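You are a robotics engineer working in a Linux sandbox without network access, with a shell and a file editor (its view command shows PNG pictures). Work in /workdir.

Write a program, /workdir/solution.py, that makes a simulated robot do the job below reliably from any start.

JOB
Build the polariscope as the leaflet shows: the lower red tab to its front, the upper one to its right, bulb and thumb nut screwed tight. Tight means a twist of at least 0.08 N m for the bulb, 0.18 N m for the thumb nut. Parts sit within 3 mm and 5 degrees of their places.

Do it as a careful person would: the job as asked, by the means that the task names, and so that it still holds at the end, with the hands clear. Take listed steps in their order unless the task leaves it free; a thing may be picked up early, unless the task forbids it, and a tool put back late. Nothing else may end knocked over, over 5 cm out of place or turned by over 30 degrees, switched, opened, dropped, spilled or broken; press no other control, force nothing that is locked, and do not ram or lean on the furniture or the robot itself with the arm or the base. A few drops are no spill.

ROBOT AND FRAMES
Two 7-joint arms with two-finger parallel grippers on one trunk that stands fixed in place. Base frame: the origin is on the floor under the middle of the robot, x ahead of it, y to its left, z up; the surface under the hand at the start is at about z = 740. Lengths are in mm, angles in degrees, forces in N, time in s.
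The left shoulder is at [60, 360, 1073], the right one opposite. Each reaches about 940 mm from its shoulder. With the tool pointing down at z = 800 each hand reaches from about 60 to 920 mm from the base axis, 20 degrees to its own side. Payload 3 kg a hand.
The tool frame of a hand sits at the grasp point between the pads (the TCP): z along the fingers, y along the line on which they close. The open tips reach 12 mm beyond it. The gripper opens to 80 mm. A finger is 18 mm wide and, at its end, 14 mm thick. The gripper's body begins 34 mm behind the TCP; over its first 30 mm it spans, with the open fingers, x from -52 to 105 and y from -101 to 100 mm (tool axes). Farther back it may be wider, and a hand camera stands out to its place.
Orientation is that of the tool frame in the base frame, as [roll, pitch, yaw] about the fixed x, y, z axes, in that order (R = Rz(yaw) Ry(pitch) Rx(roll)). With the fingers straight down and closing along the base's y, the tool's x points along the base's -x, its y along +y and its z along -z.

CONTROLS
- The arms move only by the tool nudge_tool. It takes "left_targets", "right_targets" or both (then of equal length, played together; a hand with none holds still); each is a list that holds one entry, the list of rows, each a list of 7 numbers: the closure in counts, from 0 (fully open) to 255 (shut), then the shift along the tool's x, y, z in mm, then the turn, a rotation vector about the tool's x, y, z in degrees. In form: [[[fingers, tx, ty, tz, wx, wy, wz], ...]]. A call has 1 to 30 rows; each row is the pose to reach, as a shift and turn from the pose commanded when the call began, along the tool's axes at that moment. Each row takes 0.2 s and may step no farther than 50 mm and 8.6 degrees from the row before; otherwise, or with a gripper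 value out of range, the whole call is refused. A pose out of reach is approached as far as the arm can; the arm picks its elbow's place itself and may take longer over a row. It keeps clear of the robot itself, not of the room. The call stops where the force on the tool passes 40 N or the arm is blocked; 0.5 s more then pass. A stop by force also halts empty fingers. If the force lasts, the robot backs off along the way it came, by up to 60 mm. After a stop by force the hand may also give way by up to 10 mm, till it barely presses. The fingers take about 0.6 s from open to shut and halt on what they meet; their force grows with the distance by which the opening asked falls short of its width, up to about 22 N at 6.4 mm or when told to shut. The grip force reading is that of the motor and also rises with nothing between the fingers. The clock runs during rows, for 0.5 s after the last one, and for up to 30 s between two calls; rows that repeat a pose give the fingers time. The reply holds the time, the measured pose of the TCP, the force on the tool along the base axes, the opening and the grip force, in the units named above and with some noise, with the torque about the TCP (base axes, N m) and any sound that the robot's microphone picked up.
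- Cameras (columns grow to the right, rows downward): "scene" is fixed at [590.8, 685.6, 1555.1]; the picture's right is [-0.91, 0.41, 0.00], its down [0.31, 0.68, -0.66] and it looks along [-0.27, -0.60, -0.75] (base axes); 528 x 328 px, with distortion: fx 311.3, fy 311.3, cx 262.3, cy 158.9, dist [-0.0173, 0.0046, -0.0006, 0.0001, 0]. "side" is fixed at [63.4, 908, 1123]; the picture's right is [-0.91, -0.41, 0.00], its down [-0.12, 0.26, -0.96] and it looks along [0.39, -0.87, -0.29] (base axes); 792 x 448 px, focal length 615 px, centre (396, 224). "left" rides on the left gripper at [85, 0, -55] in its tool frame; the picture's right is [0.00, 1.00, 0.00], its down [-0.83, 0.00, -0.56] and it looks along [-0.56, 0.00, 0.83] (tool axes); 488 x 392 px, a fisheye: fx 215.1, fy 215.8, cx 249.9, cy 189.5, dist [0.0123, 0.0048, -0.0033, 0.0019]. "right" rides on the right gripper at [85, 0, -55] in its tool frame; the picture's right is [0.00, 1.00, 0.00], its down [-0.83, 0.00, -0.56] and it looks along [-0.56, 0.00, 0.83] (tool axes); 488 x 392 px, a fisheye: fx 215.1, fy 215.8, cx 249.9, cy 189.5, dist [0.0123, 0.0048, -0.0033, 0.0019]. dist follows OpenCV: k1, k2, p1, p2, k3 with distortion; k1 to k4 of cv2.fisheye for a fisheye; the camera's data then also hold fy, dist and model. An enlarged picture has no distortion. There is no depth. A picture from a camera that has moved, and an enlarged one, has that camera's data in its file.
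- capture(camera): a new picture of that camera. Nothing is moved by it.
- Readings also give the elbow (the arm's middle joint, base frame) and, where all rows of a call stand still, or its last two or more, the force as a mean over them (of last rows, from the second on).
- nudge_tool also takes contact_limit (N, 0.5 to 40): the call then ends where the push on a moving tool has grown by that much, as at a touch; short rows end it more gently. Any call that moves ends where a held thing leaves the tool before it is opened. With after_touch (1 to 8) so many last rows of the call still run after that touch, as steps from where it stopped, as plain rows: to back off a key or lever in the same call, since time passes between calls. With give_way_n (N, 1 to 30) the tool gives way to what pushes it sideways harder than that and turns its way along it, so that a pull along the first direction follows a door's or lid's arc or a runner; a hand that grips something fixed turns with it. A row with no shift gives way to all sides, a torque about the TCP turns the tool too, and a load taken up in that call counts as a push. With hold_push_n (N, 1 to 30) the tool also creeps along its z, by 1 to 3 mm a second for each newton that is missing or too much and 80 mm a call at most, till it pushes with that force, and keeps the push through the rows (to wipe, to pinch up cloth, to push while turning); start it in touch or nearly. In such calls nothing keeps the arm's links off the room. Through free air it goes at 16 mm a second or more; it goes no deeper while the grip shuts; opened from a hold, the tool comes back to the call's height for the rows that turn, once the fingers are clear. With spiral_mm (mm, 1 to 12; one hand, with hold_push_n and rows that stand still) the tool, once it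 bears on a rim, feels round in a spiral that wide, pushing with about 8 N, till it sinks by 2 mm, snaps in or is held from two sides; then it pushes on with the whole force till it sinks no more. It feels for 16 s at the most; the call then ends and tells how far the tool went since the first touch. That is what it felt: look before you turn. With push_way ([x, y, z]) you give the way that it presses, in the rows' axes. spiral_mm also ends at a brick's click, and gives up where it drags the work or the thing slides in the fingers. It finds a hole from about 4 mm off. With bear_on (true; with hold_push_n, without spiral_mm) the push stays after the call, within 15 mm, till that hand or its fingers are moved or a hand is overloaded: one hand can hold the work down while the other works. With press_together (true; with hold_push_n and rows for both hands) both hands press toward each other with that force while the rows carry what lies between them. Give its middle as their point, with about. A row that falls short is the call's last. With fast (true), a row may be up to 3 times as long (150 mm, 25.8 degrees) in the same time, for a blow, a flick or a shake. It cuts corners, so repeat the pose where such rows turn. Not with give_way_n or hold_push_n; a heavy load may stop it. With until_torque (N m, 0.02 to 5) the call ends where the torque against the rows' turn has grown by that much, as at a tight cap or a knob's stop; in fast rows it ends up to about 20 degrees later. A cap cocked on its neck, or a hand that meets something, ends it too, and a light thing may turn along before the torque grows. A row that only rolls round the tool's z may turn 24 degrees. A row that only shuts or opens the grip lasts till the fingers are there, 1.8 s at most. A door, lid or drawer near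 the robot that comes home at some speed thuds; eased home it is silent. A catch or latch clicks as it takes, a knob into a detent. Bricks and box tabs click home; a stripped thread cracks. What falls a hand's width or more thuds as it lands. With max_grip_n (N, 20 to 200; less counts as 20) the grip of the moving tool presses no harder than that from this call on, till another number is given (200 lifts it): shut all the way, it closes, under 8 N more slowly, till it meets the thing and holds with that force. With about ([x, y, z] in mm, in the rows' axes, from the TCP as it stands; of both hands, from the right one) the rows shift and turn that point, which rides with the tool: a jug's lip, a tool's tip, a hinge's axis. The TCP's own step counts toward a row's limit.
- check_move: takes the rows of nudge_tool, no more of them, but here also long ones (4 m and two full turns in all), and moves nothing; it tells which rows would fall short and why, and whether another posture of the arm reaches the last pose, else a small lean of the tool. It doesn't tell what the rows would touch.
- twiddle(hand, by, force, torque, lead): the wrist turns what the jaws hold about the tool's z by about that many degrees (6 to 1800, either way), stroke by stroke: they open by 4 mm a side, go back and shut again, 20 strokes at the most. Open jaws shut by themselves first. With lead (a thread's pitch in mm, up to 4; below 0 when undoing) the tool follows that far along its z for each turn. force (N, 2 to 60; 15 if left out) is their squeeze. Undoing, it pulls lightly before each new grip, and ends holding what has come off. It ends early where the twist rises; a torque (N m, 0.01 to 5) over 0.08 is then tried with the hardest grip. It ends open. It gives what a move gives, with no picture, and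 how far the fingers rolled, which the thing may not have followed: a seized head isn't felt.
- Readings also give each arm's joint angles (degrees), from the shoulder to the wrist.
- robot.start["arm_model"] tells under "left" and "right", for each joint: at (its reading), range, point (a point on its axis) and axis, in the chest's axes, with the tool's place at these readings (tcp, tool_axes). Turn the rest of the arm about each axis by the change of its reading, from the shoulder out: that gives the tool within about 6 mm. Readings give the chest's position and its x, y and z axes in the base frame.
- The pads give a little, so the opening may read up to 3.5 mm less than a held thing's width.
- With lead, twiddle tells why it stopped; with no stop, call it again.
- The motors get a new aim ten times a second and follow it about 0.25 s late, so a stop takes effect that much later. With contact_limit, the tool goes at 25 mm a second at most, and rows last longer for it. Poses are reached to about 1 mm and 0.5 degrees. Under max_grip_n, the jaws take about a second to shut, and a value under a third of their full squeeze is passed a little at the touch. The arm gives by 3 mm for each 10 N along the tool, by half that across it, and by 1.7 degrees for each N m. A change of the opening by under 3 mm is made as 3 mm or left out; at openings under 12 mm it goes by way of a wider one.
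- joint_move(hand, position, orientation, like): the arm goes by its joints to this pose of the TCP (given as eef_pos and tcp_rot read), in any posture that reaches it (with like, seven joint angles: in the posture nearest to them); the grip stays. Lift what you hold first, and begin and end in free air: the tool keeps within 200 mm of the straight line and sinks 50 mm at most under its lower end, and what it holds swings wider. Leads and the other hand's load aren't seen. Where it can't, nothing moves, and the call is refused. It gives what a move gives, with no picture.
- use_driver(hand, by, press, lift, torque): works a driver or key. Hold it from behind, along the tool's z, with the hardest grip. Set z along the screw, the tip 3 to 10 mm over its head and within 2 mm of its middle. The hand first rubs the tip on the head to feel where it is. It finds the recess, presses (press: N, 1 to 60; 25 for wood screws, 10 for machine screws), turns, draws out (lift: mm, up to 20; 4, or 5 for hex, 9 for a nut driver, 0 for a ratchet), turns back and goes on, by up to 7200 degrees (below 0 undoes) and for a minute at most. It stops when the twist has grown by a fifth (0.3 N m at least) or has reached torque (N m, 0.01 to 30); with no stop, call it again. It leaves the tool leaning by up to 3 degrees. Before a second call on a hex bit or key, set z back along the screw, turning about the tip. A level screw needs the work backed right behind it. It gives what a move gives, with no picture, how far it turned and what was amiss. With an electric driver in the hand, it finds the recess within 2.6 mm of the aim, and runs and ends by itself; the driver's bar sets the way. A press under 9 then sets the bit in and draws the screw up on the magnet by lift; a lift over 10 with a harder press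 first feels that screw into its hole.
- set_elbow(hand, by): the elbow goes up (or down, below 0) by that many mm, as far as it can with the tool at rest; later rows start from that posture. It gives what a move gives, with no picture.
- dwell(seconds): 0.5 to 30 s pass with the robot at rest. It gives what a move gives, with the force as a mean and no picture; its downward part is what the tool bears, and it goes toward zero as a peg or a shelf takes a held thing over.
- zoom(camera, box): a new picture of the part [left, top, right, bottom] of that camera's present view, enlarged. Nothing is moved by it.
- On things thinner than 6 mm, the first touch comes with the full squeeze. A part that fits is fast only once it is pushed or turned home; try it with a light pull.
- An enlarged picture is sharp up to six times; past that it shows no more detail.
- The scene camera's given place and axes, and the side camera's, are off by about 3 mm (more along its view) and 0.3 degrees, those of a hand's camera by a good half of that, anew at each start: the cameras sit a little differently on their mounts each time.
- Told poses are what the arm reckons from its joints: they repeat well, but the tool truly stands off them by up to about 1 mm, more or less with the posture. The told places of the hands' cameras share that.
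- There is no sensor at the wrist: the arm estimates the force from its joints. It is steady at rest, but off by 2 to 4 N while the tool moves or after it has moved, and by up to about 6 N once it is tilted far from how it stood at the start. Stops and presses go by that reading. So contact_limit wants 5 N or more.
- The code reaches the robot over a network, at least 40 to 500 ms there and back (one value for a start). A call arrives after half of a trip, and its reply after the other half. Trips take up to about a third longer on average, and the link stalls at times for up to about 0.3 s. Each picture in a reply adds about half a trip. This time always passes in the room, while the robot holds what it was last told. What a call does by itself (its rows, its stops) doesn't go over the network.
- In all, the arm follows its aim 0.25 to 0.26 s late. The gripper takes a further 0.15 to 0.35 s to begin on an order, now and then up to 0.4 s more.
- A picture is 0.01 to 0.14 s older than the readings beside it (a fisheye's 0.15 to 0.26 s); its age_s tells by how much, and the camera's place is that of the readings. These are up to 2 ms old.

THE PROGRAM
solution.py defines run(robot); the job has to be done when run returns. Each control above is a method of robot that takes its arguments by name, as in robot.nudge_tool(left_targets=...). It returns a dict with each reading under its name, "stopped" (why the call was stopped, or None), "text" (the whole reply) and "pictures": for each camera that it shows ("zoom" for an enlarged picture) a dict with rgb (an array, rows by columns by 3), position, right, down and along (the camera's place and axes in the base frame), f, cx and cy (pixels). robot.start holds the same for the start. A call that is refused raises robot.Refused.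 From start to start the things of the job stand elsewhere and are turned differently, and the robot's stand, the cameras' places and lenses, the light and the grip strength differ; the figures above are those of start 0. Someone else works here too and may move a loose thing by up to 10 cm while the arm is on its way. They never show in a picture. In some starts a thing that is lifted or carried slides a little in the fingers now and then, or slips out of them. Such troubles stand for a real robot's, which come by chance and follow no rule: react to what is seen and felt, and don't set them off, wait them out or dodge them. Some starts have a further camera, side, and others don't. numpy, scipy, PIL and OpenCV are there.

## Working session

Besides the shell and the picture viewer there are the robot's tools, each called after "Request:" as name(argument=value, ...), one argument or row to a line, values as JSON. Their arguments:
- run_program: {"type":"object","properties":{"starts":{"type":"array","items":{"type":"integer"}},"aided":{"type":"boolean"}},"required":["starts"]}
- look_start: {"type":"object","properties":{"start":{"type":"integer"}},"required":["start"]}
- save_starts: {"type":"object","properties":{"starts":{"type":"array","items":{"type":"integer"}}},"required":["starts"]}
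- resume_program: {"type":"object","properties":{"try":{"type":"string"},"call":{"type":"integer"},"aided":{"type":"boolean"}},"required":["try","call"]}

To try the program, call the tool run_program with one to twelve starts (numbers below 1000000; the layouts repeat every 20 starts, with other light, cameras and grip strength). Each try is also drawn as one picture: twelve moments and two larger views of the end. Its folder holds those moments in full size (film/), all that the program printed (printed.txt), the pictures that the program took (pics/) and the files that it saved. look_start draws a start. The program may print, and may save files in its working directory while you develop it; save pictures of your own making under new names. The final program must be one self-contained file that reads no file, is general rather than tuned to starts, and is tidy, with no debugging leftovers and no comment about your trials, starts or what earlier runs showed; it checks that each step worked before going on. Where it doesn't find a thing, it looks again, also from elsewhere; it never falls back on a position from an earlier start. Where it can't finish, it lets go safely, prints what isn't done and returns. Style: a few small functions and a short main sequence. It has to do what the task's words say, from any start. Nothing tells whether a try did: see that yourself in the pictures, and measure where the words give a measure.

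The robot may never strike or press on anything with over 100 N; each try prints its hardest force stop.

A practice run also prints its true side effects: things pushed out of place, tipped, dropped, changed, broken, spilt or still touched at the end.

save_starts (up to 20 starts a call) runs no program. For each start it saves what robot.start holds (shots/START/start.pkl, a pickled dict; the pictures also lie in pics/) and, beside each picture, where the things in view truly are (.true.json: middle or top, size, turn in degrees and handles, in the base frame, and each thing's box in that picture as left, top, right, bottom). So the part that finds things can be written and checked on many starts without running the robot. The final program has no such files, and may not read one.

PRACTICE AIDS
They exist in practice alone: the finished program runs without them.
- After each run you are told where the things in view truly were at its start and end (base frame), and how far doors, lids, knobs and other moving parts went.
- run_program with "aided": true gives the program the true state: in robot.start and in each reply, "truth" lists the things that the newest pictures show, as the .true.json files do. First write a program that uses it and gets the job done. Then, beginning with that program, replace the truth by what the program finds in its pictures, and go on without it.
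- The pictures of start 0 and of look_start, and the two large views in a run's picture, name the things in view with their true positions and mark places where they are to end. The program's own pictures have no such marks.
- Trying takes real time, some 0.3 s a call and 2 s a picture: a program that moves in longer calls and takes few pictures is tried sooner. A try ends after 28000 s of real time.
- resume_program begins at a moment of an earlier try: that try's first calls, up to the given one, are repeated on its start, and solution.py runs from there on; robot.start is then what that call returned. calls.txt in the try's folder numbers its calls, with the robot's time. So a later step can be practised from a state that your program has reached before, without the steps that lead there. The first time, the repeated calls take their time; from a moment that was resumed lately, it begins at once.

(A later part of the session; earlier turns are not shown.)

```bash
cd /workdir; cat dev/vis.py dev/data.py dev/collect.py dev/layouts.py; cat solution.py | tail -60; ls runs; cat runs/015_start19/printed.txt | head -30
```

```text
import sys; sys.path[:0]=['dev','src']
from data import *
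import glob,time
for f in sorted(glob.glob('src/[a-e]_*.py')): exec(compile(open(f).read(),f,'exec'))
np.set_printoptions(precision=2,suppress=True,linewidth=170)
def campose(p):
    C=np.eye(4); C[:3]=np.array([p['right'],p['down'],p['along'],p['position']]).T
    u,_,v=np.linalg.svd(C[:3,:3]); C[:3,:3]=u@v; return C
def overlay(view,items,scale=1.5,gamma=.7):
    im=cv2.resize((255*(view.rgb/255)**gamma).astype(np.uint8),None,fx=scale,fy=scale,interpolation=cv2.INTER_CUBIC)
    for shape,pose in items:
        P,n=view.visible_edges(shape,pose)
        if not len(P): continue
        uv=view.project(apply(pose,P)); o,g=view.nearest_edges(uv,n,2)
        for u,a,b in zip(uv,o,g): cv2.circle(im,tuple(int(x*16) for x in (u+.5)*scale-.5),14,(0,255,0) if abs(a)<1 and b>3 else (255,0,0),-1,cv2.LINE_AA,4)
    return im[::-1,::-1].copy()
def true_pose(t):
    n=t['name']; c=np.array(t['centre']); y=t['yaw']; foot=t['foot_top_z'][0]
    d=lambda a:np.array([np.cos(np.radians(a)),np.sin(np.radians(a)),0])
    at=np.array([c[0],c[1],foot])
    if n=='polariscope base': return 'base',upright(at,y+90)
    if n=='parts rack': return 'rack',upright(at,y+90)
    if n=='leaflet': return 'leaflet',upright(at,y+90)
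    if n=='polarising filter': return 'filter',upright(at-6.5*d(y-90),y-90)
    if n=='filter arm': return 'arm',upright(at+42.5*d(y+90),y+90)
    if n=='bulb' and t['tilt']>45: return 'lying',upright(c-26*d(y+90),y+90)@frame(turn=(0,90,0))
    k={'lamp housing':'housing','diffuser ring':'diffuser','stage ring':'stage','magnifier ring':'magnifier','thumb nut':'nut','bulb':'bulb','conoscope rod':'rod','square column':'column'}.get(n)
    return k,upright(at,y)
SH=dict(base=BASE,rack=RACK,filter=FILTER,arm=ARM,lying=BULB,bulb=BULB,housing=HOUSING,diffuser=DIFFUSER,stage=STAGE,magnifier=MAGNIFIER,nut=NUT,rod=ROD,column=COLUMN)
import pickle,glob,numpy as np,cv2
from layouts import truth as shot_truth
RUNS=sorted(glob.glob('runs/01[45]_start*'),key=lambda d:int(d.split('start')[1])%20)
def log(d):
    return pickle.load(open(glob.glob(d+'/**/log.pkl',recursive=True)[0],'rb'))
def things(d):
    out={(x['name'],tuple(x['centre'])):x for x in shot_truth(int(d.split('start')[1]))}
    for e in log(d):
        for x in e['truth'] or []: out[(x['name'],tuple(x['centre']))]=x
    return list(out.values())
def grid(ims,cols,out,size=None):
    if size: ims=[cv2.resize(i,(size,size),interpolation=cv2.INTER_AREA) for i in ims]
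    ims=list(ims)
    while len(ims)%cols: ims.append(ims[0]*0)
    cv2.imwrite(out,np.vstack([np.hstack(ims[i:i+cols]) for i in range(0,len(ims),cols)])[...,::-1])
if __name__=='__main__':
    S=[[e for e in log(d) if e['tag']=='survey'] for d in RUNS]
    grid([s[2]['pic']['rgb'][::-1,::-1] for s in S],5,'pics/sv.png',380)
    grid([e['pic']['rgb'][::-1,::-1] for d in RUNS[:8] for e in log(d) if e['tag']=='fingers'],4,'pics/fg.png',400)
    for s in S: print([np.median(e['pic']['rgb'][:250].reshape(-1,3),0).astype(int).tolist() for e in s])

class H:
    def __init__(s, robot, side):
        s.robot, s.side, s.reply = robot, side, robot.start
        s.aim = s.pose(); s.g = 0
    def pose(s):
        T = np.eye(4); T[:3,:3] = Rotation.from_euler('xyz', s.reply[s.side+'_tcp_rot'], degrees=True).as_matrix(); T[:3,3] = s.reply[s.side+'_eef_pos']; return T
    def go(s, T, settle=3):
        d = between(s.aim, T); w = turn_of(d); n = max(1,int(np.ceil(max(np.linalg.norm(d[:3,3])/45, np.linalg.norm(w)/8))))
        rows = [[s.g, *map(float,d[:3,3]*i/n), *map(float,w*i/n)] for i in range(1,n+1)]
        s.reply = s.robot.nudge_tool(**{s.side+'_targets': [rows+[rows[-1]]*settle]}); s.aim = T
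def run(robot):
    hs = {k: H(robot,k) for k in ('left','right')}
    for k,sg in (('left',1),('right',-1)):
        h = hs[k]; L = robot.start['pictures'][k]
        h.go(tool((580,sg*380,1060),0,20))
    for k,sg in (('left',1),('right',-1)):
        h = hs[k]; L = robot.start['pictures'][k]
        for y in (130,380):
            h.go(tool((580,sg*y,1060),0,20))
            shot(robot,h,[L['cx']-150, L['cy']-172, L['cx']+150, L['cy']+128],'survey')
        h.g = 255*(1-40/80); h.go(tool((400,sg*380,1000),0,20), 5)
        shot(robot,h,[L['cx']-70, L['cy']+10, L['cx']+70, L['cy']+150],'fingers')
    pickle.dump(LOG,open('log.pkl','wb'))
import pickle
LOG=[]
def shot(robot,h,box,tag):
    r=robot.zoom(camera=h.side,box=box); LOG.append(dict(tag=tag,side=h.side,pic=dict(r['pictures']['zoom']),tool=h.pose(),opening=h.reply[h.side+'_opening'],truth=r.get('truth')))
import json,glob,numpy as np
def truth(s):
    out={}
    for f in glob.glob(f'shots/{s%20}/pics/*.true.json'):
        t=json.load(open(f))
        for x in (t if isinstance(t,list) else t['things']):
            out[(x['name'],tuple(x['centre']))]=x
    return list(out.values())
if __name__=='__main__':
  for s in range(20):
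    T=truth(s); b=[t for t in T if t['name']=='polariscope base'][0]['centre']
    L=np.array([60,360]);R=np.array([60,-360])
    print(s,'base',b[:2],'dL %.0f dR %.0f'%(np.linalg.norm(b[:2]-L+[45,0]),np.linalg.norm(b[:2]-R+[45,0])),end=' | ')
    for t in T:
        c=np.array(t['centre'][:2]); dl,dr=np.linalg.norm(c-L),np.linalg.norm(c-R)
        if t['name'] in('leaflet','sample bag','polariscope base'): continue
        if min(dl,dr)<340 or min(dl,dr)>690: print(t['name'].split()[-1] if 'ring' not in t['name'] else t['name'].split()[0],c.astype(int),'%.0f/%.0f'%(dl,dr),end='; ')
    print()
  for s in range(20):
    T=truth(s); b=np.array([t for t in T if t['name']=='polariscope base'][0]['centre'])
    print(s,[(t['name'][:6],(np.array(t['centre'])-b)[:2].astype(int).tolist(),t['yaw']) for t in T if t['name'] in('leaflet','sample bag') or 'wipe' in t['name']], 'ymin',min(t['centre'][1]-b[1] for t in T),'xmax',max(t['centre'][0]-b[0] for t in T if t['name'] not in('leaflet','sample bag') and 'wipe' not in t['name']))
  print(set(t['name'] for s in range(20) for t in truth(s)))

def raised(pose, by):
    return frame((0, 0, by)) @ pose


def apply(pose, points):
    return np.asarray(points, float) @ pose[:3, :3].T + pose[:3, 3]


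def between(a, b):
    """Pose b as seen from pose a."""
    return np.linalg.inv(a) @ b


def turn_of(pose):
    return np.degrees(Rotation.from_matrix(pose[:3, :3]).as_rotvec())


def bearing(v):
    return np.degrees(np.arctan2(v[1], v[0]))


def angle(a, b):
    return np.degrees(np.arccos(np.clip(unit(a) @ unit(b), -1, 1)))


def wrap(degrees):
    return (degrees + 180) % 360 - 180


def unit(v):
    return v / (np.linalg.norm(v, axis=-1, keepdims=True) + 1e-12)

class H:
    def __init__(s, robot, side):
        s.robot, s.side, s.reply = robot, side, robot.start
        s.aim = s.pose(); s.g = 0
    def pose(s):
        T = np.eye(4); T[:3,:3] = Rotation.from_euler('xyz', s.reply[s.side+'_tcp_rot'], degrees=True).as_matrix(); T[:3,3] = s.reply[s.side+'_eef_pos']; return T
    def go(s, T, settle=3):
        d = between(s.aim, T); w = turn_of(d); n = max(1,int(np.ceil(max(np.linalg.norm(d[:3,3])/45, np.linalg.norm(w)/8))))
        rows = [[s.g, *map(float,d[:3,3]*i/n), *map(float,w*i/n)] for i in range(1,n+1)]
        s.reply = s.robot.nudge_tool(**{s.side+'_targets': [rows+[rows[-1]]*settle]}); s.aim = T
def run(robot):
    hs = {k: H(robot,k) for k in ('left','right')}
    for k,sg in (('left',1),('right',-1)):
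        h = hs[k]; L = robot.start['pictures'][k]
        h.go(tool((580,sg*380,1060),0,20))
    for k,sg in (('left',1),('right',-1)):
        h = hs[k]; L = robot.start['pictures'][k]
        for y in (130,380):
            h.go(tool((580,sg*y,1060),0,20))
            shot(robot,h,[L['cx']-150, L['cy']-172, L['cx']+150, L['cy']+128],'survey')
        h.g = 255*(1-40/80); h.go(tool((400,sg*380,1000),0,20), 5)
        shot(robot,h,[L['cx']-70, L['cy']+10, L['cx']+70, L['cy']+150],'fingers')
    pickle.dump(LOG,open('log.pkl','wb'))
import pickle
LOG=[]
def shot(robot,h,box,tag):
    r=robot.zoom(camera=h.side,box=box); LOG.append(dict(tag=tag,side=h.side,pic=dict(r['pictures']['zoom']),tool=h.pose(),opening=h.reply[h.side+'_opening'],truth=r.get('truth')))
002_start0
003_start0
004_start0
005_start0
006_start0
007_start17
008_start17
009_start17
010_start17
011_start17
012_start0
012_start1
013_start0
014_start2
014_start20
014_start21
014_start3
014_start4
014_start5
014_start6
014_start7
014_start8
014_start9
015_start10
015_start11
015_start12
015_start13
015_start14
015_start15
015_start16
015_start17
015_start18
015_start19
```

View /workdir/start0/pics/000_scene.png

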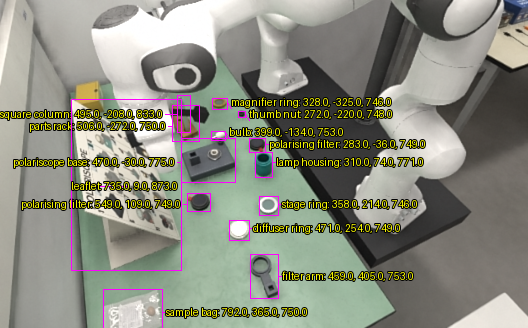

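View /workdir/start0/pics/000_side.png

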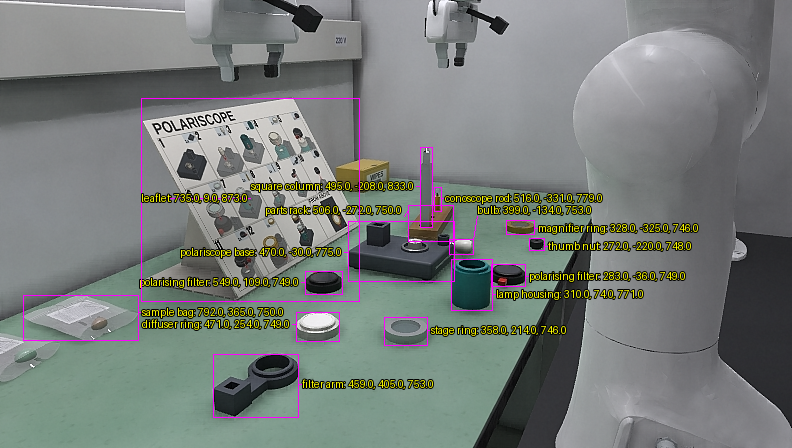

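```bash
cd /workdir; cat dev/lib0.py | head -120; echo ------; cat dev/probe2.py | head -120; ls pics | head -80
```

```text
import numpy as np, cv2, pickle
from scipy.spatial.transform import Rotation as Rot
np.set_printoptions(precision=2, suppress=True)
def rpy(a): return Rot.from_euler('xyz', a, degrees=True).as_matrix()
def down(yaw=0, pitch=0):
    return Rot.from_euler('z', yaw, degrees=True).as_matrix() @ Rot.from_euler('y', pitch, degrees=True).as_matrix() @ np.diag([-1., 1, -1])
def counts(mm): return float(np.clip(255*(1-mm/80), 0, 255))
class Arm:
    def __init__(s, robot, side, g=0):
        s.robot, s.side = robot, side
        s.r = robot.start
        s.p, s.R = s.meas(); s.g = g
    def meas(s):
        return np.array(s.r[s.side+'_eef_pos'], float), rpy(s.r[s.side+'_tcp_rot'])
    def show(s, tag=''):
        k = s.side+'_'
        print(tag, s.r['time'], s.r[k+'eef_pos'], s.r[k+'tcp_rot'], 'F', s.r[k+'wrist_force'], 'T', s.r[k+'ft_torque'], 'open', s.r[k+'opening'], s.r[k+'grip_force'], s.r['stopped'],
              [l for l in s.r['text'].split('\n') if not l.startswith(('left_','right_','chest','time','left joints','right joints'))])
    def rows(s, rows, **kw):
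        s.r = s.robot.nudge_tool(**{s.side+'_targets': [[[float(x) for x in r] for r in rows]]}, **kw)
        return s.r
    def go(s, p=None, R=None, g=None, step=45, astep=8, settle=0, **kw):
        p = s.p if p is None else np.array(p, float); R = s.R if R is None else R
        if g is not None: s.g = g
        while True:
            d = s.R.T @ (p - s.p); w = Rot.from_matrix(s.R.T @ R).as_rotvec(degrees=True)
            n = max(1, int(np.ceil(max(np.linalg.norm(d)/step, np.linalg.norm(w)/astep))))
            m = min(n, 30-settle)
            rows = [[s.g, *(d*i/n), *(w*i/n)] for i in range(1, m+1)]
            s.rows(rows + [rows[-1]]*settle, **kw)
            s.p = s.p + s.R @ (d*m/n); s.R = s.R @ Rot.from_rotvec(w*m/n, degrees=True).as_matrix()
            if s.r['stopped'] or np.linalg.norm(s.meas()[0]-s.p) > 4:
                s.show('resync'); s.p, s.R = s.meas()
                return s.r
            if m == n: return s.r
    def grip(s, g, **kw):
        s.g = g
        return s.rows([[g,0,0,0,0,0,0]]*2, **kw)

CAM_T = np.array([85., 0, -55]); CAM_A = np.array([-0.5622, 0, 0.827])
def fish(cam, P):
    d = np.array(P, float) - cam['position']
    x, y, z = d @ cam['right'], d @ cam['down'], d @ cam['along']
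    r = np.hypot(x, y); th = np.arctan2(r, z); k = cam['dist']
    td = th*(1 + k[0]*th**2 + k[1]*th**4 + k[2]*th**6 + k[3]*th**8)
    return np.array([cam['cx'] + cam['f']*td*x/max(r,1e-9), cam['cy'] + cam['fy']*td*y/max(r,1e-9)])
def look(arm, P, high, back, yaw=0, half=40):
    """tool upright; camera `high` above P and `back` behind it"""
    R = down(yaw)
    tcp = np.array(P) + [0,0,high] + R[:,0]*back - R @ CAM_T
    arm.go(tcp, R, settle=4)
    return zoom_at(arm, P, half)
LENS = dict(f=215.1, fy=215.8, cx=249.9, cy=189.5, dist=[0.0123, 0.0048, -0.0033, 0.0019])
def zoom_at(arm, P, half):
    p, R = arm.meas()
    cam = dict(LENS)
    cam.update(position=p + R @ CAM_T, right=R[:,1], along=R @ CAM_A, down=np.cross(R @ CAM_A, R[:,1]))
    u = fish(cam, P); h = half/np.linalg.norm(P - cam['position'])*cam['f']
    return arm.robot.zoom(camera=arm.side, box=[max(0.,float(u[0]-h)), max(0.,float(u[1]-h)), min(488.,float(u[0]+h)), min(392.,float(u[1]+h))])
def side_at(robot, P, half, cam):
    d = np.array(P, float) - cam['position']; z = d @ cam['along']
    u = cam['cx'] + cam['f']*(d @ cam['right'])/z; v = cam['cy'] + cam['f']*(d @ cam['down'])/z; h = half*cam['f']/z
    return robot.zoom(camera='side', box=[float(u-h*1.77), float(v-h), float(u+h*1.77), float(v+h)])
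def pick(A, P, yaw, width, pitch=0, high=960):
    P = np.array(P, float)
    A.go([A.p[0], A.p[1], max(high, A.p[2])])
    A.go([P[0], P[1], high], down(yaw/2, pitch)); A.go(None, down(yaw, pitch), g=counts(min(80, width+20)))
    A.go(P+[0,0,40], settle=2)
    A.go(P, step=10, settle=3, contact_limit=10); A.show('at pick')
    A.grip(255); A.show('gripped')
    A.go(P+[0,0,30], step=10); A.go([P[0], P[1], high], settle=3); A.show('lifted')
def place(A, P, yaw, hover=20, pitch=0, high=960, half=45, limit=8):
    P = np.array(P, float)
    A.go([P[0], P[1], high], down(yaw, pitch))
    A.go(P+[0,0,hover], step=25, settle=4); A.go(A.p + (P+[0,0,hover]-A.meas()[0]), settle=3); A.show('hover')
    zoom_at(A, A.meas()[0]-[0,0,15], half)
    A.go(A.p-[0,0,hover+3], step=3, contact_limit=limit); A.show('down to %.1f'%P[2])
def release(A, width, high=960):
    A.grip(counts(min(80, width+20))); A.show('released')
    A.go(A.p+[0,0,30], step=10); A.go([A.p[0], A.p[1], high], settle=3)
def tw(R, **kw):
    R.r = R.robot.twiddle(hand=R.side, **kw); R.show('twiddle %s'%kw)
    R.p, R.R = R.meas()
def truth(r, name):
    print('   ', name, [(t['centre'],t['yaw'],t['tilt'],t['foot_top_z']) for t in r['truth'] if t['name']==name])
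------

class H:
    def __init__(s, robot, side):
        s.robot, s.side, s.reply = robot, side, robot.start
        s.aim = s.pose(); s.g = 0
    def pose(s, r=None):
        r = r or s.reply
        T = np.eye(4); T[:3,:3] = Rotation.from_euler('xyz', r[s.side+'_tcp_rot'], degrees=True).as_matrix(); T[:3,3] = r[s.side+'_eef_pos']; return T
    def go(s, T, settle=3):
        d = between(s.aim, T); w = turn_of(d); n = max(1,int(np.ceil(max(np.linalg.norm(d[:3,3])/45, np.linalg.norm(w)/8))))
        rows = [[s.g, *map(float,d[:3,3]*i/n), *map(float,w*i/n)] for i in range(1,n+1)]
        s.reply = s.robot.nudge_tool(**{s.side+'_targets': [rows+[rows[-1]]*settle]}); s.aim = T
def run(robot):
    np.set_printoptions(precision=2, suppress=True)
    for k,sg in (('right',-1),):
        h = H(robot,k)
        for p,hd,t in (((500,300,1040),0,0),((500,300,1040),0,0),((500,300,1040),90,0),((500,300,1040),0,20),((500,300,1040),-80,0),((600,100,1040),0,0),((400,400,1000),0,0),((400,400,1000),0,0),((500,300,1040),0,0)):
            h.go(tool(np.array(p)*(1,sg,1),hd,t),5)
            r = robot.zoom(camera=k, box=[200,200,260,260]); L = r['pictures']['zoom']
            C = np.eye(4); C[:3] = np.array([L['right'],L['down'],L['along'],L['position']]).T
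            a = h.pose(); m = between(a, C)
            print(p,hd,t,'pose-aim',a[:3,3]-h.aim[:3,3],'mount',m[:3,3],'base diff',a[:3,:3]@(m[:3,3]-(85,0,-55)),'rot',turn_of(m), 'zoomreply', h.pose(r)[:3,3]-a[:3,3] if k+'_eef_pos' in r else list(r))
a.png
b.png
c.png
f.png
f0.png
f1.png
f2.png
f3.png
fg.png
leaf.png
s1.png
s2.png
s3.png
s4.png
scenes0.png
scenes1.png
sv.png
```

```bash
cd /workdir; for d in 008_start17 009_start17 010_start17 011_start17; do echo == $d; head -c 2500 runs/$d/printed.txt; done; cat runs/011_start17/calls.txt | tail -30
```

```text
== 008_start17
[43.5, 23.9, -5.8, 127.9, 5.4, 28.3, 33.5]
twiddle {'by': 40, 'force': 15, 'torque': 0.11, 'lead': 2.8} 79.2 [495.2, -29.4, 823.3] [179.8, -0.1, 140.0] F [-0.3, -1.8, 0.1] T [0.28, 0.02, 0.11] open 39.0 0.0 None ['fingers rolled: 40.0', 'strokes: 1']
    {'stopped': None, 'time': 79.2, 'fingers rolled': 40.0, 'strokes': 1} [48.9, 24.3, -11.0, 127.8, 9.7, 28.5, 70.3]
    [{'name': 'bulb', 'centre': [495.0, -30.0, 809.0], 'size': [26.0, 26.0, 52.0], 'yaw': 179.0, 'tilt': 0, 'foot_top_z': [783.0, 835.0]}]
twiddle {'by': 90, 'force': 15, 'torque': 0.11, 'lead': 2.8} 90.4 [494.8, -29.2, 822.8] [-179.7, -0.1, 150.0] F [-0.2, -0.6, -1.1] T [0.19, 0.04, 0.0] open 39.4 0.0 None ['fingers rolled: 90.0', 'strokes: 2']
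    {'stopped': None, 'time': 90.4, 'fingers rolled': 90.0, 'strokes': 2} [43.1, 24.1, -5.4, 127.5, 4.5, 28.9, 64.2]
    [{'name': 'bulb', 'centre': [496.0, -30.0, 808.0], 'size': [26.0, 26.0, 52.0], 'yaw': 89.0, 'tilt': 0, 'foot_top_z': [782.0, 834.0]}]
twiddle {'by': 140, 'force': 15, 'torque': 0.11, 'lead': 2.8} 102.0 [495.3, -29.5, 821.4] [179.9, 0.2, 99.9] F [-0.4, -1.9, -1.5] T [0.22, 0.04, -0.05] open 39.4 0.0 None ['fingers rolled: 140.0', 'strokes: 2']
    {'stopped': None, 'time': 102.0, 'fingers rolled': 140.0, 'strokes': 2} [52.3, 24.9, -14.1, 127.5, 11.9, 28.8, 109.2]
    [{'name': 'bulb', 'centre': [496.0, -30.0, 807.0], 'size': [26.0, 26.0, 52.0], 'yaw': -52.0, 'tilt': 0, 'foot_top_z': [781.0, 833.0]}]
twiddle {'by': 200, 'force': 15, 'torque': 0.11, 'lead': 2.8} 125.7 [494.9, -29.3, 820.3] [179.9, 0.3, -140.2] F [0.4, -0.3, -0.2] T [0.02, 0.16, 0.06] open 39.0 0.2 None ['fingers rolled: 200.0', 'strokes: 3']
    {'stopped': None, 'time': 125.7, 'fingers rolled': 200.0, 'strokes': 3} [36.8, 24.2, 0.4, 127.9, -0.2, 27.6, -2.5]
    [{'name': 'bulb', 'centre': [495.0, -30.0, 806.0], 'size': [26.0, 26.0, 52.0], 'yaw': 108.0, 'tilt': 0, 'foot_top_z': [780.0, 832.0]}]
twiddle {'by': 900, 'force': 15, 'torque': 0.11, 'lead': 2.8} 179.0 [494.7, -29.4, 815.2] [-179.7, -0.3, -131.0] F [0.2, 0.0, -1.6] T [0.07, -0.02, 0.11] open 39.4 0.0 the twist at the wrist rose to the torque asked for ['fingers rolled: 582.0', 'strokes: 6', 'stopped: the twist at the wrist rose to the torque asked for']
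    {'stopped': 'the twist at the wrist rose to the torque asked for', 'time': 179.0, 'fingers rolled': 582.0, 'strokes': 6} [32.9, 25.0, 4.1, 127.5, -4.6, 27.9, -8.4]
    [{'name': 'bulb', 'centre': [495.0, -30.0, 801.0], 'size': [26.0, 26.0, 52.0], 'yaw': -137.== 009_start17
twiddle {'by': 140, 'force': 15, 'torque': 0.03, 'lead': 2.8} 166.0 [495.0, -29.3, 815.2] [-179.7, -0.2, -156.5] F [0.0, -0.6, -1.2] T [0.11, 0.18, 0.07] open 39.4 0.1 the twist at the wrist rose to the torque asked for ['fingers rolled: 48.0', 'strokes: 2', 'stopped: the twist at the wrist rose to the torque asked for']
    [(-116.0, [775.0, 827.0])]
twiddle {'by': 120, 'force': 15, 'torque': 0.05, 'lead': 2.8} 179.9 [494.9, -29.4, 815.3] [-179.9, -0.3, -122.2] F [-0.4, -0.3, -1.1] T [0.18, 0.03, 0.07] open 39.0 0.0 the twist at the wrist rose to the torque asked for ['fingers rolled: 2.0', 'strokes: 2', 'stopped: the twist at the wrist rose to the torque asked for']
    [(-119.0, [775.0, 827.0])]
twiddle {'by': 120, 'force': 15, 'torque': 0.08, 'lead': 2.8} 193.2 [494.9, -29.5, 815.2] [-179.9, 0.0, -126.7] F [-0.3, 0.2, -1.7] T [0.04, 0.0, 0.04] open 39.4 0.1 the twist at the wrist rose to the torque asked for ['fingers rolled: 2.0', 'strokes: 2', 'stopped: the twist at the wrist rose to the torque asked for']
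    [(-126.0, [775.0, 827.0])]
twiddle {'by': 120, 'force': 15, 'torque': 0.12, 'lead': 2.8} 206.3 [494.9, -29.5, 815.2] [180.0, 0.0, -125.6] F [0.1, -1.1, -1.6] T [0.2, 0.09, 0.09] open 39.4 0.0 the twist at the wrist rose to the torque asked for ['fingers rolled: 2.0', 'strokes: 2', 'stopped: the twist at the wrist rose to the torque asked for']
    [(-133.0, [775.0, 827.0])]
twiddle {'by': 120, 'force': 15, 'torque': 0.16, 'lead': 2.8} 219.6 [494.9, -29.4, 815.2] [-180.0, 0.0, -129.6] F [0.5, -0.7, -1.5] T [0.13, 0.06, 0.05] open 39.4 0.0 the twist at the wrist rose to the torque asked for ['fingers rolled: 2.0', 'strokes: 2', 'stopped: the twist at the wrist rose to the torque asked for']
    [(-138.0, [775.0, 827.0])]
twiddle {'by': 120, 'force': 15, 'torque': 0.2, 'lead': 2.8} 233.2 [494.9, -29.4, 815.2] [180.0, 0.0, -129.9] F [-0.8, -0.9, -0.5] T [0.07, 0.04, 0.03] open 39.4 0.0 the twist at the wrist rose to the torque asked for ['fingers rolled: 2.0', 'strokes: 2', 'stopped: the twist at the wrist rose to the torque asked for']
    [(-139.0, [775.0, 827.0])]
twiddle {'by': 120, 'force': 15, 'torque': 0.25, 'lead': 2.8} 247.0 [495.0, -29.3, 815.3] [-180.0, 0.0, -133.9] F [0.3, -2.0, -1.0] T [0.26, 0.06, 0.07] open 39.4 0.2 the twist at the wrist rose to the torque asked for ['fingers rolled: 2.0', 'strokes: 2', 'stopped: the twist at the wrist rose to the torque asked for']
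    [(-138.0, [775.0, 827.0])]
twiddle {'by': 120, 'force': 15, 'to== 010_start17
twiddle {'by': 140, 'force': 15, 'torque': 0.15, 'lead': 2.8} 160.9 [494.7, -29.1, 815.5] [-179.9, 0.0, 125.0] F [-0.1, -1.8, -1.7] T [0.25, 0.0, 0.0] open 39.4 0.1 the twist at the wrist rose to the torque asked for ['fingers rolled: 64.0', 'strokes: 3', 'stopped: the twist at the wrist rose to the torque asked for']
at pick 174.2 [600.9, 115.9, 784.2] [-180.0, -0.1, -180.0] F [0.1, -3.5, 1.0] T [0.3, 0.01, 0.08] open 80.0 0.1 None []
gripped 176.1 [600.8, 115.9, 784.2] [-179.9, -0.1, -180.0] F [0.2, -3.6, 1.0] T [0.27, 0.0, 0.11] open 57.3 24.7 None []
lifted 179.2 [601.1, 115.5, 960.1] [-180.0, -0.1, -180.0] F [0.1, -2.3, -2.7] T [0.11, 0.09, 0.09] open 57.3 25.0 None []
hover 184.3 [494.9, -30.4, 879.9] [-180.0, -0.1, 179.9] F [0.0, -2.9, -0.2] T [0.07, -0.03, 0.17] open 57.3 25.2 None []
down to 818.0 189.3 [495.7, -30.3, 818.2] [-180.0, -0.1, 179.9] F [-0.1, -1.7, 3.7] T [0.01, 0.04, 0.27] open 57.3 24.8 None []
released 191.1 [495.7, -30.3, 818.2] [-180.0, -0.1, 179.9] F [0.1, -1.1, 0.7] T [-0.06, 0.06, 0.27] open 78.4 0.2 None []
    lamp housing [([496.0, -30.0, 805.0], -150.0, 0, [774.0, 835.0])]
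at pick 203.0 [471.0, 131.1, 753.6] [180.0, -0.1, 179.9] F [1.9, -2.8, 3.3] T [0.22, 0.33, 0.07] open 78.4 0.1 None []
gripped 205.0 [471.0, 131.1, 753.6] [180.0, -0.1, 179.9] F [1.9, -2.9, 3.4] T [0.2, 0.32, 0.08] open 56.9 25.3 None []
lifted 208.1 [470.9, 130.6, 960.2] [180.0, -0.1, 179.9] F [0.9, -3.3, -1.0] T [0.21, 0.1, 0.0] open 56.9 24.9 None []
hover 214.5 [494.6, -30.3, 863.8] [180.0, -0.1, 179.9] F [2.0, -1.8, -2.7] T [0.0, 0.26, 0.09] open 56.9 24.5 None []
resync 216.9 [494.8, -31.1, 843.5] [180.0, -0.1, 179.9] F [-0.6, -1.9, 1.7] T [0.09, -0.02, 0.16] open 56.9 25.5 stopped in row 8 (left hand): the force on the tool changed by as much as was asked; the commanded pose now lies on the row's line, as far along as the tool got ["stopped in row 8 (left hand): the force on the tool changed by as much as was asked; the commanded pose now lies on the row's line, as far along as the tool got"]
down to 843.5 216.9 [494.8, -31.1, 843.5] [180.0, -0.1, 179.9] F [-0.6, -1.9, 1.7] T [0.09, -0.02, 0.16] open 56.9 25.5 stopped in row 8 (left hand): the force on the tool changed by as much as was asked; the commanded pose now lies on the row's line, as far along as the tool got ["stopped in row 8 (left hand): the force on the tool changed by as much as was asked; the commanded pose now lies on the row's line, as far along as the tool got"]
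released 218.3 [4== 011_start17
a 2.7 elbow [138.0, -305.8, 1385.0] q [12.5, 2.5, 25.7, 126.8, -1.4, 50.8, 38.9] [ 479.9  -31.1 1000.3] None
(-0.40 -0.30|-0.00 0.10 -0.20) (0.40 0.50|-0.00 0.00 0.30) (-0.40 0.00|0.00 0.00 -0.20) (-0.40 -0.10|0.00 0.00 -0.20) (0.50 0.40|0.00 -0.00 0.30) (-0.30 -0.10|0.00 0.10 0.30) (-0.20 -0.20|-0.00 0.10 -0.20)
  on [0.4 0.4] [0.6 0.2] [0.6 0.3] [0.5 0.5]
(-0.30 0.30|0.00 0.14 0.10) (0.30 -0.50|0.00 0.14 0.20) (-0.20 0.50|-0.00 0.14 -0.40) (-0.20 0.20|0.28 -0.28 0.20) (0.10 -0.20|-0.42 -0.14 0.20) (-0.20 0.50|-0.00 0.14 -0.40) (0.40 -0.40|0.00 0.14 0.20)
  on [ 0.  -0.2] [ 0.  -0.2] [-0.2 -0.3] [-0.2 -0.2]
(-0.40 0.10|-0.28 -0.03 -0.20) (-0.20 0.60|0.12 0.29 0.30) (0.10 -0.20|0.09 -0.21 -0.10) (0.40 -0.30|0.09 -0.21 -0.10) (-0.30 0.50|-0.23 0.19 -0.10) (-0.20 -0.30|0.09 -0.21 -0.10) (0.10 -0.20|0.01 -0.14 -0.10)
  on [-0.4  0.9] [-0.4  0.8] [-0.1  0.7] [-0.1  0.7]
tilt 47.2 elbow [76.2, -336.0, 1398.0] q [19.7, -10.3, 12.4, 147.8, 20.1, 24.1, -33.9] [ 479.6 -100.4 1000.2] None
tilt low 48.3 elbow [153.0, -302.8, 1381.0] q [21.4, 4.9, 13.5, 149.1, 31.2, 7.5, -44.5] [ 480.4 -101.   899.8] None
turn 52.1 elbow [108.2, -325.0, 1394.1] q [19.1, -4.3, 12.5, 134.7, 1.0, 49.2, -139.1] [ 480.1 -100.9 1000.8] None
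back 54.8 elbow [-36.1, -344.9, 1385.1] q [-0.1, -31.5, 10.6, 160.3, 7.2, 51.0, -85.5] [ 399.9 -300.7  999.7] None
set_elbow 55.7 elbow [-36.1, -344.9, 1385.1] q [-0.1, -31.5, 10.6, 160.2, 7.1, 51.1, -85.6] [ 399.9 -300.6  999.8] None
 55.7 [399.9, -300.6, 999.8] [-180.0, 0.0, -89.9] F [-0.2, -0.4, -0.8] T [0.16, 0.15, -0.09] open 80.0 0.1 None ['right hand out of reach, approached as far as the arm can: row 1']
set_elbow 56.5 elbow [-36.1, -344.9, 1385.1] q [-0.1, -31.5, 10.6, 160.2, 7.1, 51.0, -85.6] [ 399.9 -300.6  999.7] None
 56.5 [399.9, -300.6, 999.7] [-180.0, 0.0, -89.9] F [-0.1, -0.2, -0.9] T [0.13, 0.16, -0.09] open 80.0 0.1 None ['right hand out of reach, approached as far as the arm can: row 1']
turn 60.5 elbow [-46.0, -258.1, 1365.1] q [-24.8, -37.4, 36.2, 159.3, 25.8, 55.1, 30.3] [ 400.2 -300.2  999.8] None
joint_move 62.4 elbow [-29.0, -389.8, 1386.2] q [14.5, -31.2, -4.7, 160.5, -3.5, 50.5, 52.8] [ 400.1 -300.7  999.7] None
 62.4 [400.1, -300.7, 999.7] [180.0, 0.3, 139.9] F [0.4, -1.0, 1.2] T [0.1, 0.13, 0.1] open 80.0 0.0 None []
{'stopped': None, 'text': 'right hand would fall short: row 3 (row 3: joint 1 at its end (1 is at the shoulder); short by 211.0 mm and 42.0 degrees; no clear posture reaches the last pose from here)', 'right han20 23.0 s nudge_tool
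21 23.9 s nudge_tool
22 24.9 s nudge_tool
23 25.8 s nudge_tool
24 26.8 s nudge_tool
25 27.7 s nudge_tool
26 28.7 s nudge_tool
27 29.6 s nudge_tool
28 32.4 s nudge_tool
29 33.7 s nudge_tool
30 34.7 s nudge_tool
31 35.6 s nudge_tool
32 36.6 s nudge_tool
33 37.5 s nudge_tool
34 38.5 s nudge_tool
35 39.5 s nudge_tool
36 40.4 s nudge_tool
37 41.4 s nudge_tool
38 42.3 s nudge_tool
39 43.3 s nudge_tool
40 44.2 s nudge_tool
41 47.2 s nudge_tool
42 48.3 s nudge_tool
43 52.1 s nudge_tool
44 54.8 s nudge_tool
45 55.7 s set_elbow
46 56.5 s set_elbow
47 60.5 s nudge_tool
48 62.4 s joint_move
49 62.5 s check_move
```

View /workdir/pics/leaf.png

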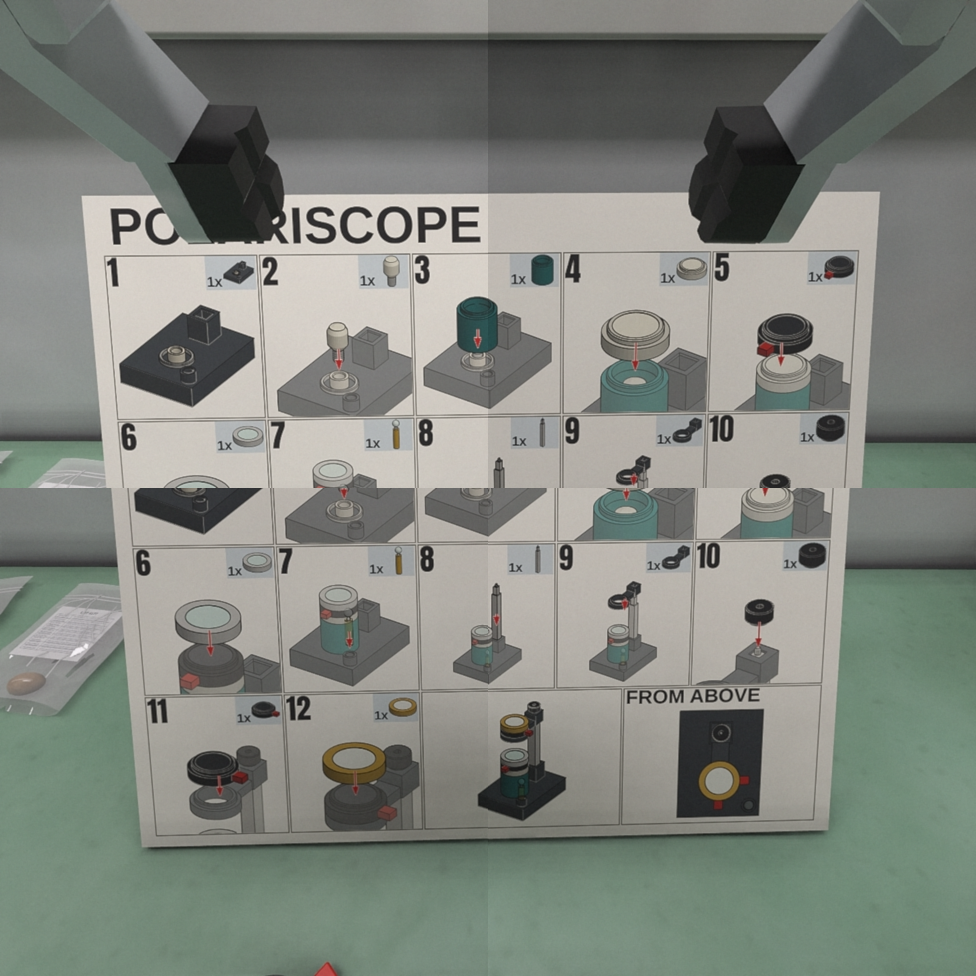

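```bash
cd /workdir; for d in 012_start0 013_start0 007_start17; do echo == $d; cut -c1-260 runs/$d/printed.txt | head -40; done; cut -c1-230 runs/009_start17/printed.txt | tail -12; cut -c1-300 runs/011_start17/printed.txt | tail -14
```

```text
== 012_start0
{'position': array([ 512.9,  195.4, 1136.1]), 'right': array([-1.e-03,  1.e+00, -2.e-04]), 'down': array([0.8269, 0.0009, 0.5623]), 'along': array([ 5.623e-01,  4.000e-04, -8.269e-01]), 'f': 215.1, 'cx': 249.9, 'cy': 189.5, 'fy': 215.8, 'dist': array([ 0.0123,
left None [559.6, 379.9, 1060.5] [2.0, 4.6, -4.0, 111.7, -0.5, 83.7, -2.0] 80.0
{'position': array([ 388.1, -281.4, 1135.6]), 'right': array([-9.e-04,  1.e+00,  1.e-04]), 'down': array([8.270e-01, 7.000e-04, 5.621e-01]), 'along': array([ 5.621e-01,  5.000e-04, -8.270e-01]), 'f': 215.1, 'cx': 249.9, 'cy': 189.5, 'fy': 215.8, 'dist': array(
right None [560.1, -380.6, 1059.9] [0.2, 4.8, -2.4, 111.5, -0.5, 83.8, -2.0] 80.0
left None [559.6, 129.6, 1060.6] [15.1, 12.4, 7.6, 101.8, 5.9, 84.6, 21.3] 80.0
left None [559.2, 379.7, 1060.3] [1.4, 4.5, -3.5, 111.8, -0.6, 83.7, -2.0] 80.0
left None [399.6, 379.5, 1000.0] [0.9, -18.8, -3.5, 147.2, -2.1, 71.6, -1.2] 40.0
right None [559.6, -129.7, 1059.7] [13.6, 12.5, 9.2, 101.8, 5.8, 84.5, 21.5] 80.0
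right None [559.9, -380.5, 1060.5] [-0.1, 4.7, -2.1, 111.6, -0.5, 83.8, -2.0] 80.0
right None [400.0, -380.1, 999.8] [-0.5, -18.6, -2.3, 147.1, -1.7, 71.7, -1.7] 40.0
== 013_start0
(500, 300, 1040) 0 0 pose-aim [-0.2  0.  -0.4] mount [ 85.    0.2 -53.7] base diff [-0.   0.2 -1.3] rot [-26.82 -26.74  87.02] zoomreply ['stopped', 'text', '7.67 times; it has an f, cx and cy of its own', 'truth', 'pictures']
(500, 300, 1040) 0 0 pose-aim [-0.2  0.1 -0.4] mount [ 85.    0.1 -53.7] base diff [-0.   0.1 -1.3] rot [-26.82 -26.75  87.02] zoomreply ['stopped', 'text', '7.67 times; it has an f, cx and cy of its own', 'truth', 'pictures']
(500, 300, 1040) 90 0 pose-aim [-0.1  0.1 -0.4] mount [ 84.89  -0.05 -53.75] base diff [ 0.05  0.1  -1.25] rot [-26.78 -26.81  86.99] zoomreply ['stopped', 'text', '7.67 times; it has an f, cx and cy of its own', 'truth', 'pictures']
(500, 300, 1040) 0 20 pose-aim [0.3 0.3 0.6] mount [ 84.95   0.01 -53.35] base diff [-0.52  0.01 -1.57] rot [-26.81 -26.87  87.04] zoomreply ['stopped', 'text', '7.67 times; it has an f, cx and cy of its own', 'truth', 'pictures']
(500, 300, 1040) -80 0 pose-aim [ 0.3 -0.2  0.5] mount [ 84.97  -0.22 -53.6 ] base diff [-0.21 -0.06 -1.4 ] rot [-26.81 -26.79  87.04] zoomreply ['stopped', 'text', '7.67 times; it has an f, cx and cy of its own', 'truth', 'pictures']
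(600, 100, 1040) 0 0 pose-aim [-0.1  0.4 -0.1] mount [ 85.11   0.05 -53.85] base diff [-0.1   0.05 -1.15] rot [-26.78 -26.75  87.04] zoomreply ['stopped', 'text', '7.67 times; it has an f, cx and cy of its own', 'truth', 'pictures']
(400, 400, 1000) 0 0 pose-aim [-0.3  0.1 -0.3] mount [ 85.31   0.04 -53.55] base diff [-0.3   0.05 -1.45] rot [-26.77 -26.79  87.04] zoomreply ['stopped', 'text', '7.67 times; it has an f, cx and cy of its own', 'truth', 'pictures']
(400, 400, 1000) 0 0 pose-aim [-0.3  0.1 -0.4] mount [ 85.31   0.04 -53.65] base diff [-0.3   0.05 -1.35] rot [-26.78 -26.78  87.04] zoomreply ['stopped', 'text', '7.67 times; it has an f, cx and cy of its own', 'truth', 'pictures']
(500, 300, 1040) 0 0 pose-aim [-0.1  0.1  0. ] mount [ 85.21  -0.06 -53.75] base diff [-0.2  -0.05 -1.25] rot [-26.77 -26.77  87.04] zoomreply ['stopped', 'text', '7.67 times; it has an f, cx and cy of its own', 'truth', 'pictures']
== 007_start17
box 5.7 [399.9, 330.2, 999.8] [180.0, 0.2, -75.9] F [1.9, -3.2, -0.7] T [0.22, 0.15, 0.22] open 80.0 0.0 None []
at pick 59.9 [550.5, -240.9, 786.0] [-179.9, 0.1, -120.1] F [-0.7, -0.5, 0.7] T [0.11, -0.03, 0.26] open 46.0 0.0 None []
gripped 61.7 [550.5, -240.9, 786.0] [-179.9, 0.1, -120.1] F [-0.7, -0.5, 0.6] T [0.12, -0.04, 0.25] open 25.0 24.8 None []
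lifted 64.8 [549.7, -240.8, 960.4] [-179.9, 0.1, -120.1] F [1.5, 0.1, -0.9] T [0.17, 0.1, 0.06] open 25.0 24.7 None []
hover 70.8 [495.1, -30.1, 836.4] [179.8, 0.0, 179.9] F [0.3, -1.1, 0.7] T [0.17, 0.13, 0.23] open 25.0 24.3 None []
resync 72.7 [494.4, -29.2, 823.4] [179.8, 0.0, 179.9] F [-0.2, -1.8, 0.5] T [0.31, 0.13, 0.17] open 25.0 25.3 stopped in row 6 (right hand): the force on the tool changed by as much as was asked; the commanded pose now lies on the row's line, as far along as t
down to 814.0 72.7 [494.4, -29.2, 823.4] [179.8, 0.0, 179.9] F [-0.2, -1.8, 0.5] T [0.31, 0.13, 0.17] open 25.0 25.3 stopped in row 6 (right hand): the force on the tool changed by as much as was asked; the commanded pose now lies on the row's line, as far alo
twiddle 140.9 [495.1, -28.7, 815.7] [-179.8, 0.4, 79.1] F [0.2, -1.0, -0.9] T [0.19, 0.02, 0.04] open 39.4 0.2 None ['fingers rolled: 1000.0', 'strokes: 7']
[{'name': 'bulb', 'centre': [495.0, -30.0, 802.0], 'size': [26.0, 26.0, 52.0], 'yaw': -59.0, 'tilt': 0, 'foot_top_z': [776.0, 828.0]}]
twiddle {'by': 120, 'force': 15, 'torque': 0.16, 'lead': 2.8} 219.6 [494.9, -29.4, 815.2] [-180.0, 0.0, -129.6] F [0.5, -0.7, -1.5] T [0.13, 0.06, 0.05] open 39.4 0.0 the twist at the wrist rose to the torque asked for ['fingers r
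    [(-138.0, [775.0, 827.0])]
twiddle {'by': 120, 'force': 15, 'torque': 0.2, 'lead': 2.8} 233.2 [494.9, -29.4, 815.2] [180.0, 0.0, -129.9] F [-0.8, -0.9, -0.5] T [0.07, 0.04, 0.03] open 39.4 0.0 the twist at the wrist rose to the torque asked for ['fingers ro
    [(-139.0, [775.0, 827.0])]
twiddle {'by': 120, 'force': 15, 'torque': 0.25, 'lead': 2.8} 247.0 [495.0, -29.3, 815.3] [-180.0, 0.0, -133.9] F [0.3, -2.0, -1.0] T [0.26, 0.06, 0.07] open 39.4 0.2 the twist at the wrist rose to the torque asked for ['fingers r
    [(-138.0, [775.0, 827.0])]
twiddle {'by': 120, 'force': 15, 'torque': 0.3, 'lead': 2.8} 261.0 [495.1, -29.2, 815.3] [179.9, 0.0, -137.3] F [0.3, -2.0, -0.3] T [0.31, 0.1, 0.11] open 39.4 0.1 the twist at the wrist rose to the torque asked for ['fingers roll
    [(-139.0, [775.0, 827.0])]
twiddle {'by': 120, 'force': 15, 'torque': 0.4, 'lead': 2.8} 271.7 [495.1, -30.1, 814.7] [180.0, 0.0, 120.4] F [0.2, 0.2, -0.3] T [-0.04, 0.02, -0.01] open 39.4 0.0 None ['fingers rolled: 120.0', 'strokes: 2']
    [(-141.0, [775.0, 827.0])]
twiddle {'by': 120, 'force': 15, 'torque': 0.6, 'lead': 2.8} 284.2 [494.3, -28.8, 814.0] [179.9, 0.0, 119.9] F [0.6, -0.5, -0.7] T [0.08, 0.1, 0.01] open 39.4 0.1 None ['fingers rolled: 120.0', 'strokes: 2']
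    [(-141.0, [775.0, 827.0])]
(-0.40 0.10|-0.28 -0.03 -0.20) (-0.20 0.60|0.12 0.29 0.30) (0.10 -0.20|0.09 -0.21 -0.10) (0.40 -0.30|0.09 -0.21 -0.10) (-0.30 0.50|-0.23 0.19 -0.10) (-0.20 -0.30|0.09 -0.21 -0.10) (0.10 -0.20|0.01 -0.14 -0.10)
  on [-0.4  0.9] [-0.4  0.8] [-0.1  0.7] [-0.1  0.7]
tilt 47.2 elbow [76.2, -336.0, 1398.0] q [19.7, -10.3, 12.4, 147.8, 20.1, 24.1, -33.9] [ 479.6 -100.4 1000.2] None
tilt low 48.3 elbow [153.0, -302.8, 1381.0] q [21.4, 4.9, 13.5, 149.1, 31.2, 7.5, -44.5] [ 480.4 -101.   899.8] None
turn 52.1 elbow [108.2, -325.0, 1394.1] q [19.1, -4.3, 12.5, 134.7, 1.0, 49.2, -139.1] [ 480.1 -100.9 1000.8] None
back 54.8 elbow [-36.1, -344.9, 1385.1] q [-0.1, -31.5, 10.6, 160.3, 7.2, 51.0, -85.5] [ 399.9 -300.7  999.7] None
set_elbow 55.7 elbow [-36.1, -344.9, 1385.1] q [-0.1, -31.5, 10.6, 160.2, 7.1, 51.1, -85.6] [ 399.9 -300.6  999.8] None
 55.7 [399.9, -300.6, 999.8] [-180.0, 0.0, -89.9] F [-0.2, -0.4, -0.8] T [0.16, 0.15, -0.09] open 80.0 0.1 None ['right hand out of reach, approached as far as the arm can: row 1']
set_elbow 56.5 elbow [-36.1, -344.9, 1385.1] q [-0.1, -31.5, 10.6, 160.2, 7.1, 51.0, -85.6] [ 399.9 -300.6  999.7] None
 56.5 [399.9, -300.6, 999.7] [-180.0, 0.0, -89.9] F [-0.1, -0.2, -0.9] T [0.13, 0.16, -0.09] open 80.0 0.1 None ['right hand out of reach, approached as far as the arm can: row 1']
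turn 60.5 elbow [-46.0, -258.1, 1365.1] q [-24.8, -37.4, 36.2, 159.3, 25.8, 55.1, 30.3] [ 400.2 -300.2  999.8] None
joint_move 62.4 elbow [-29.0, -389.8, 1386.2] q [14.5, -31.2, -4.7, 160.5, -3.5, 50.5, 52.8] [ 400.1 -300.7  999.7] None
 62.4 [400.1, -300.7, 999.7] [180.0, 0.3, 139.9] F [0.4, -1.0, 1.2] T [0.1, 0.13, 0.1] open 80.0 0.0 None []
{'stopped': None, 'text': 'right hand would fall short: row 3 (row 3: joint 1 at its end (1 is at the shoulder); short by 211.0 mm and 42.0 degrees; no clear posture reaches the last pose from here)', 'right hand would fall short': 'row 3 (row 3: joint 1 at its end (1 is at the shoulder); short by 2
```

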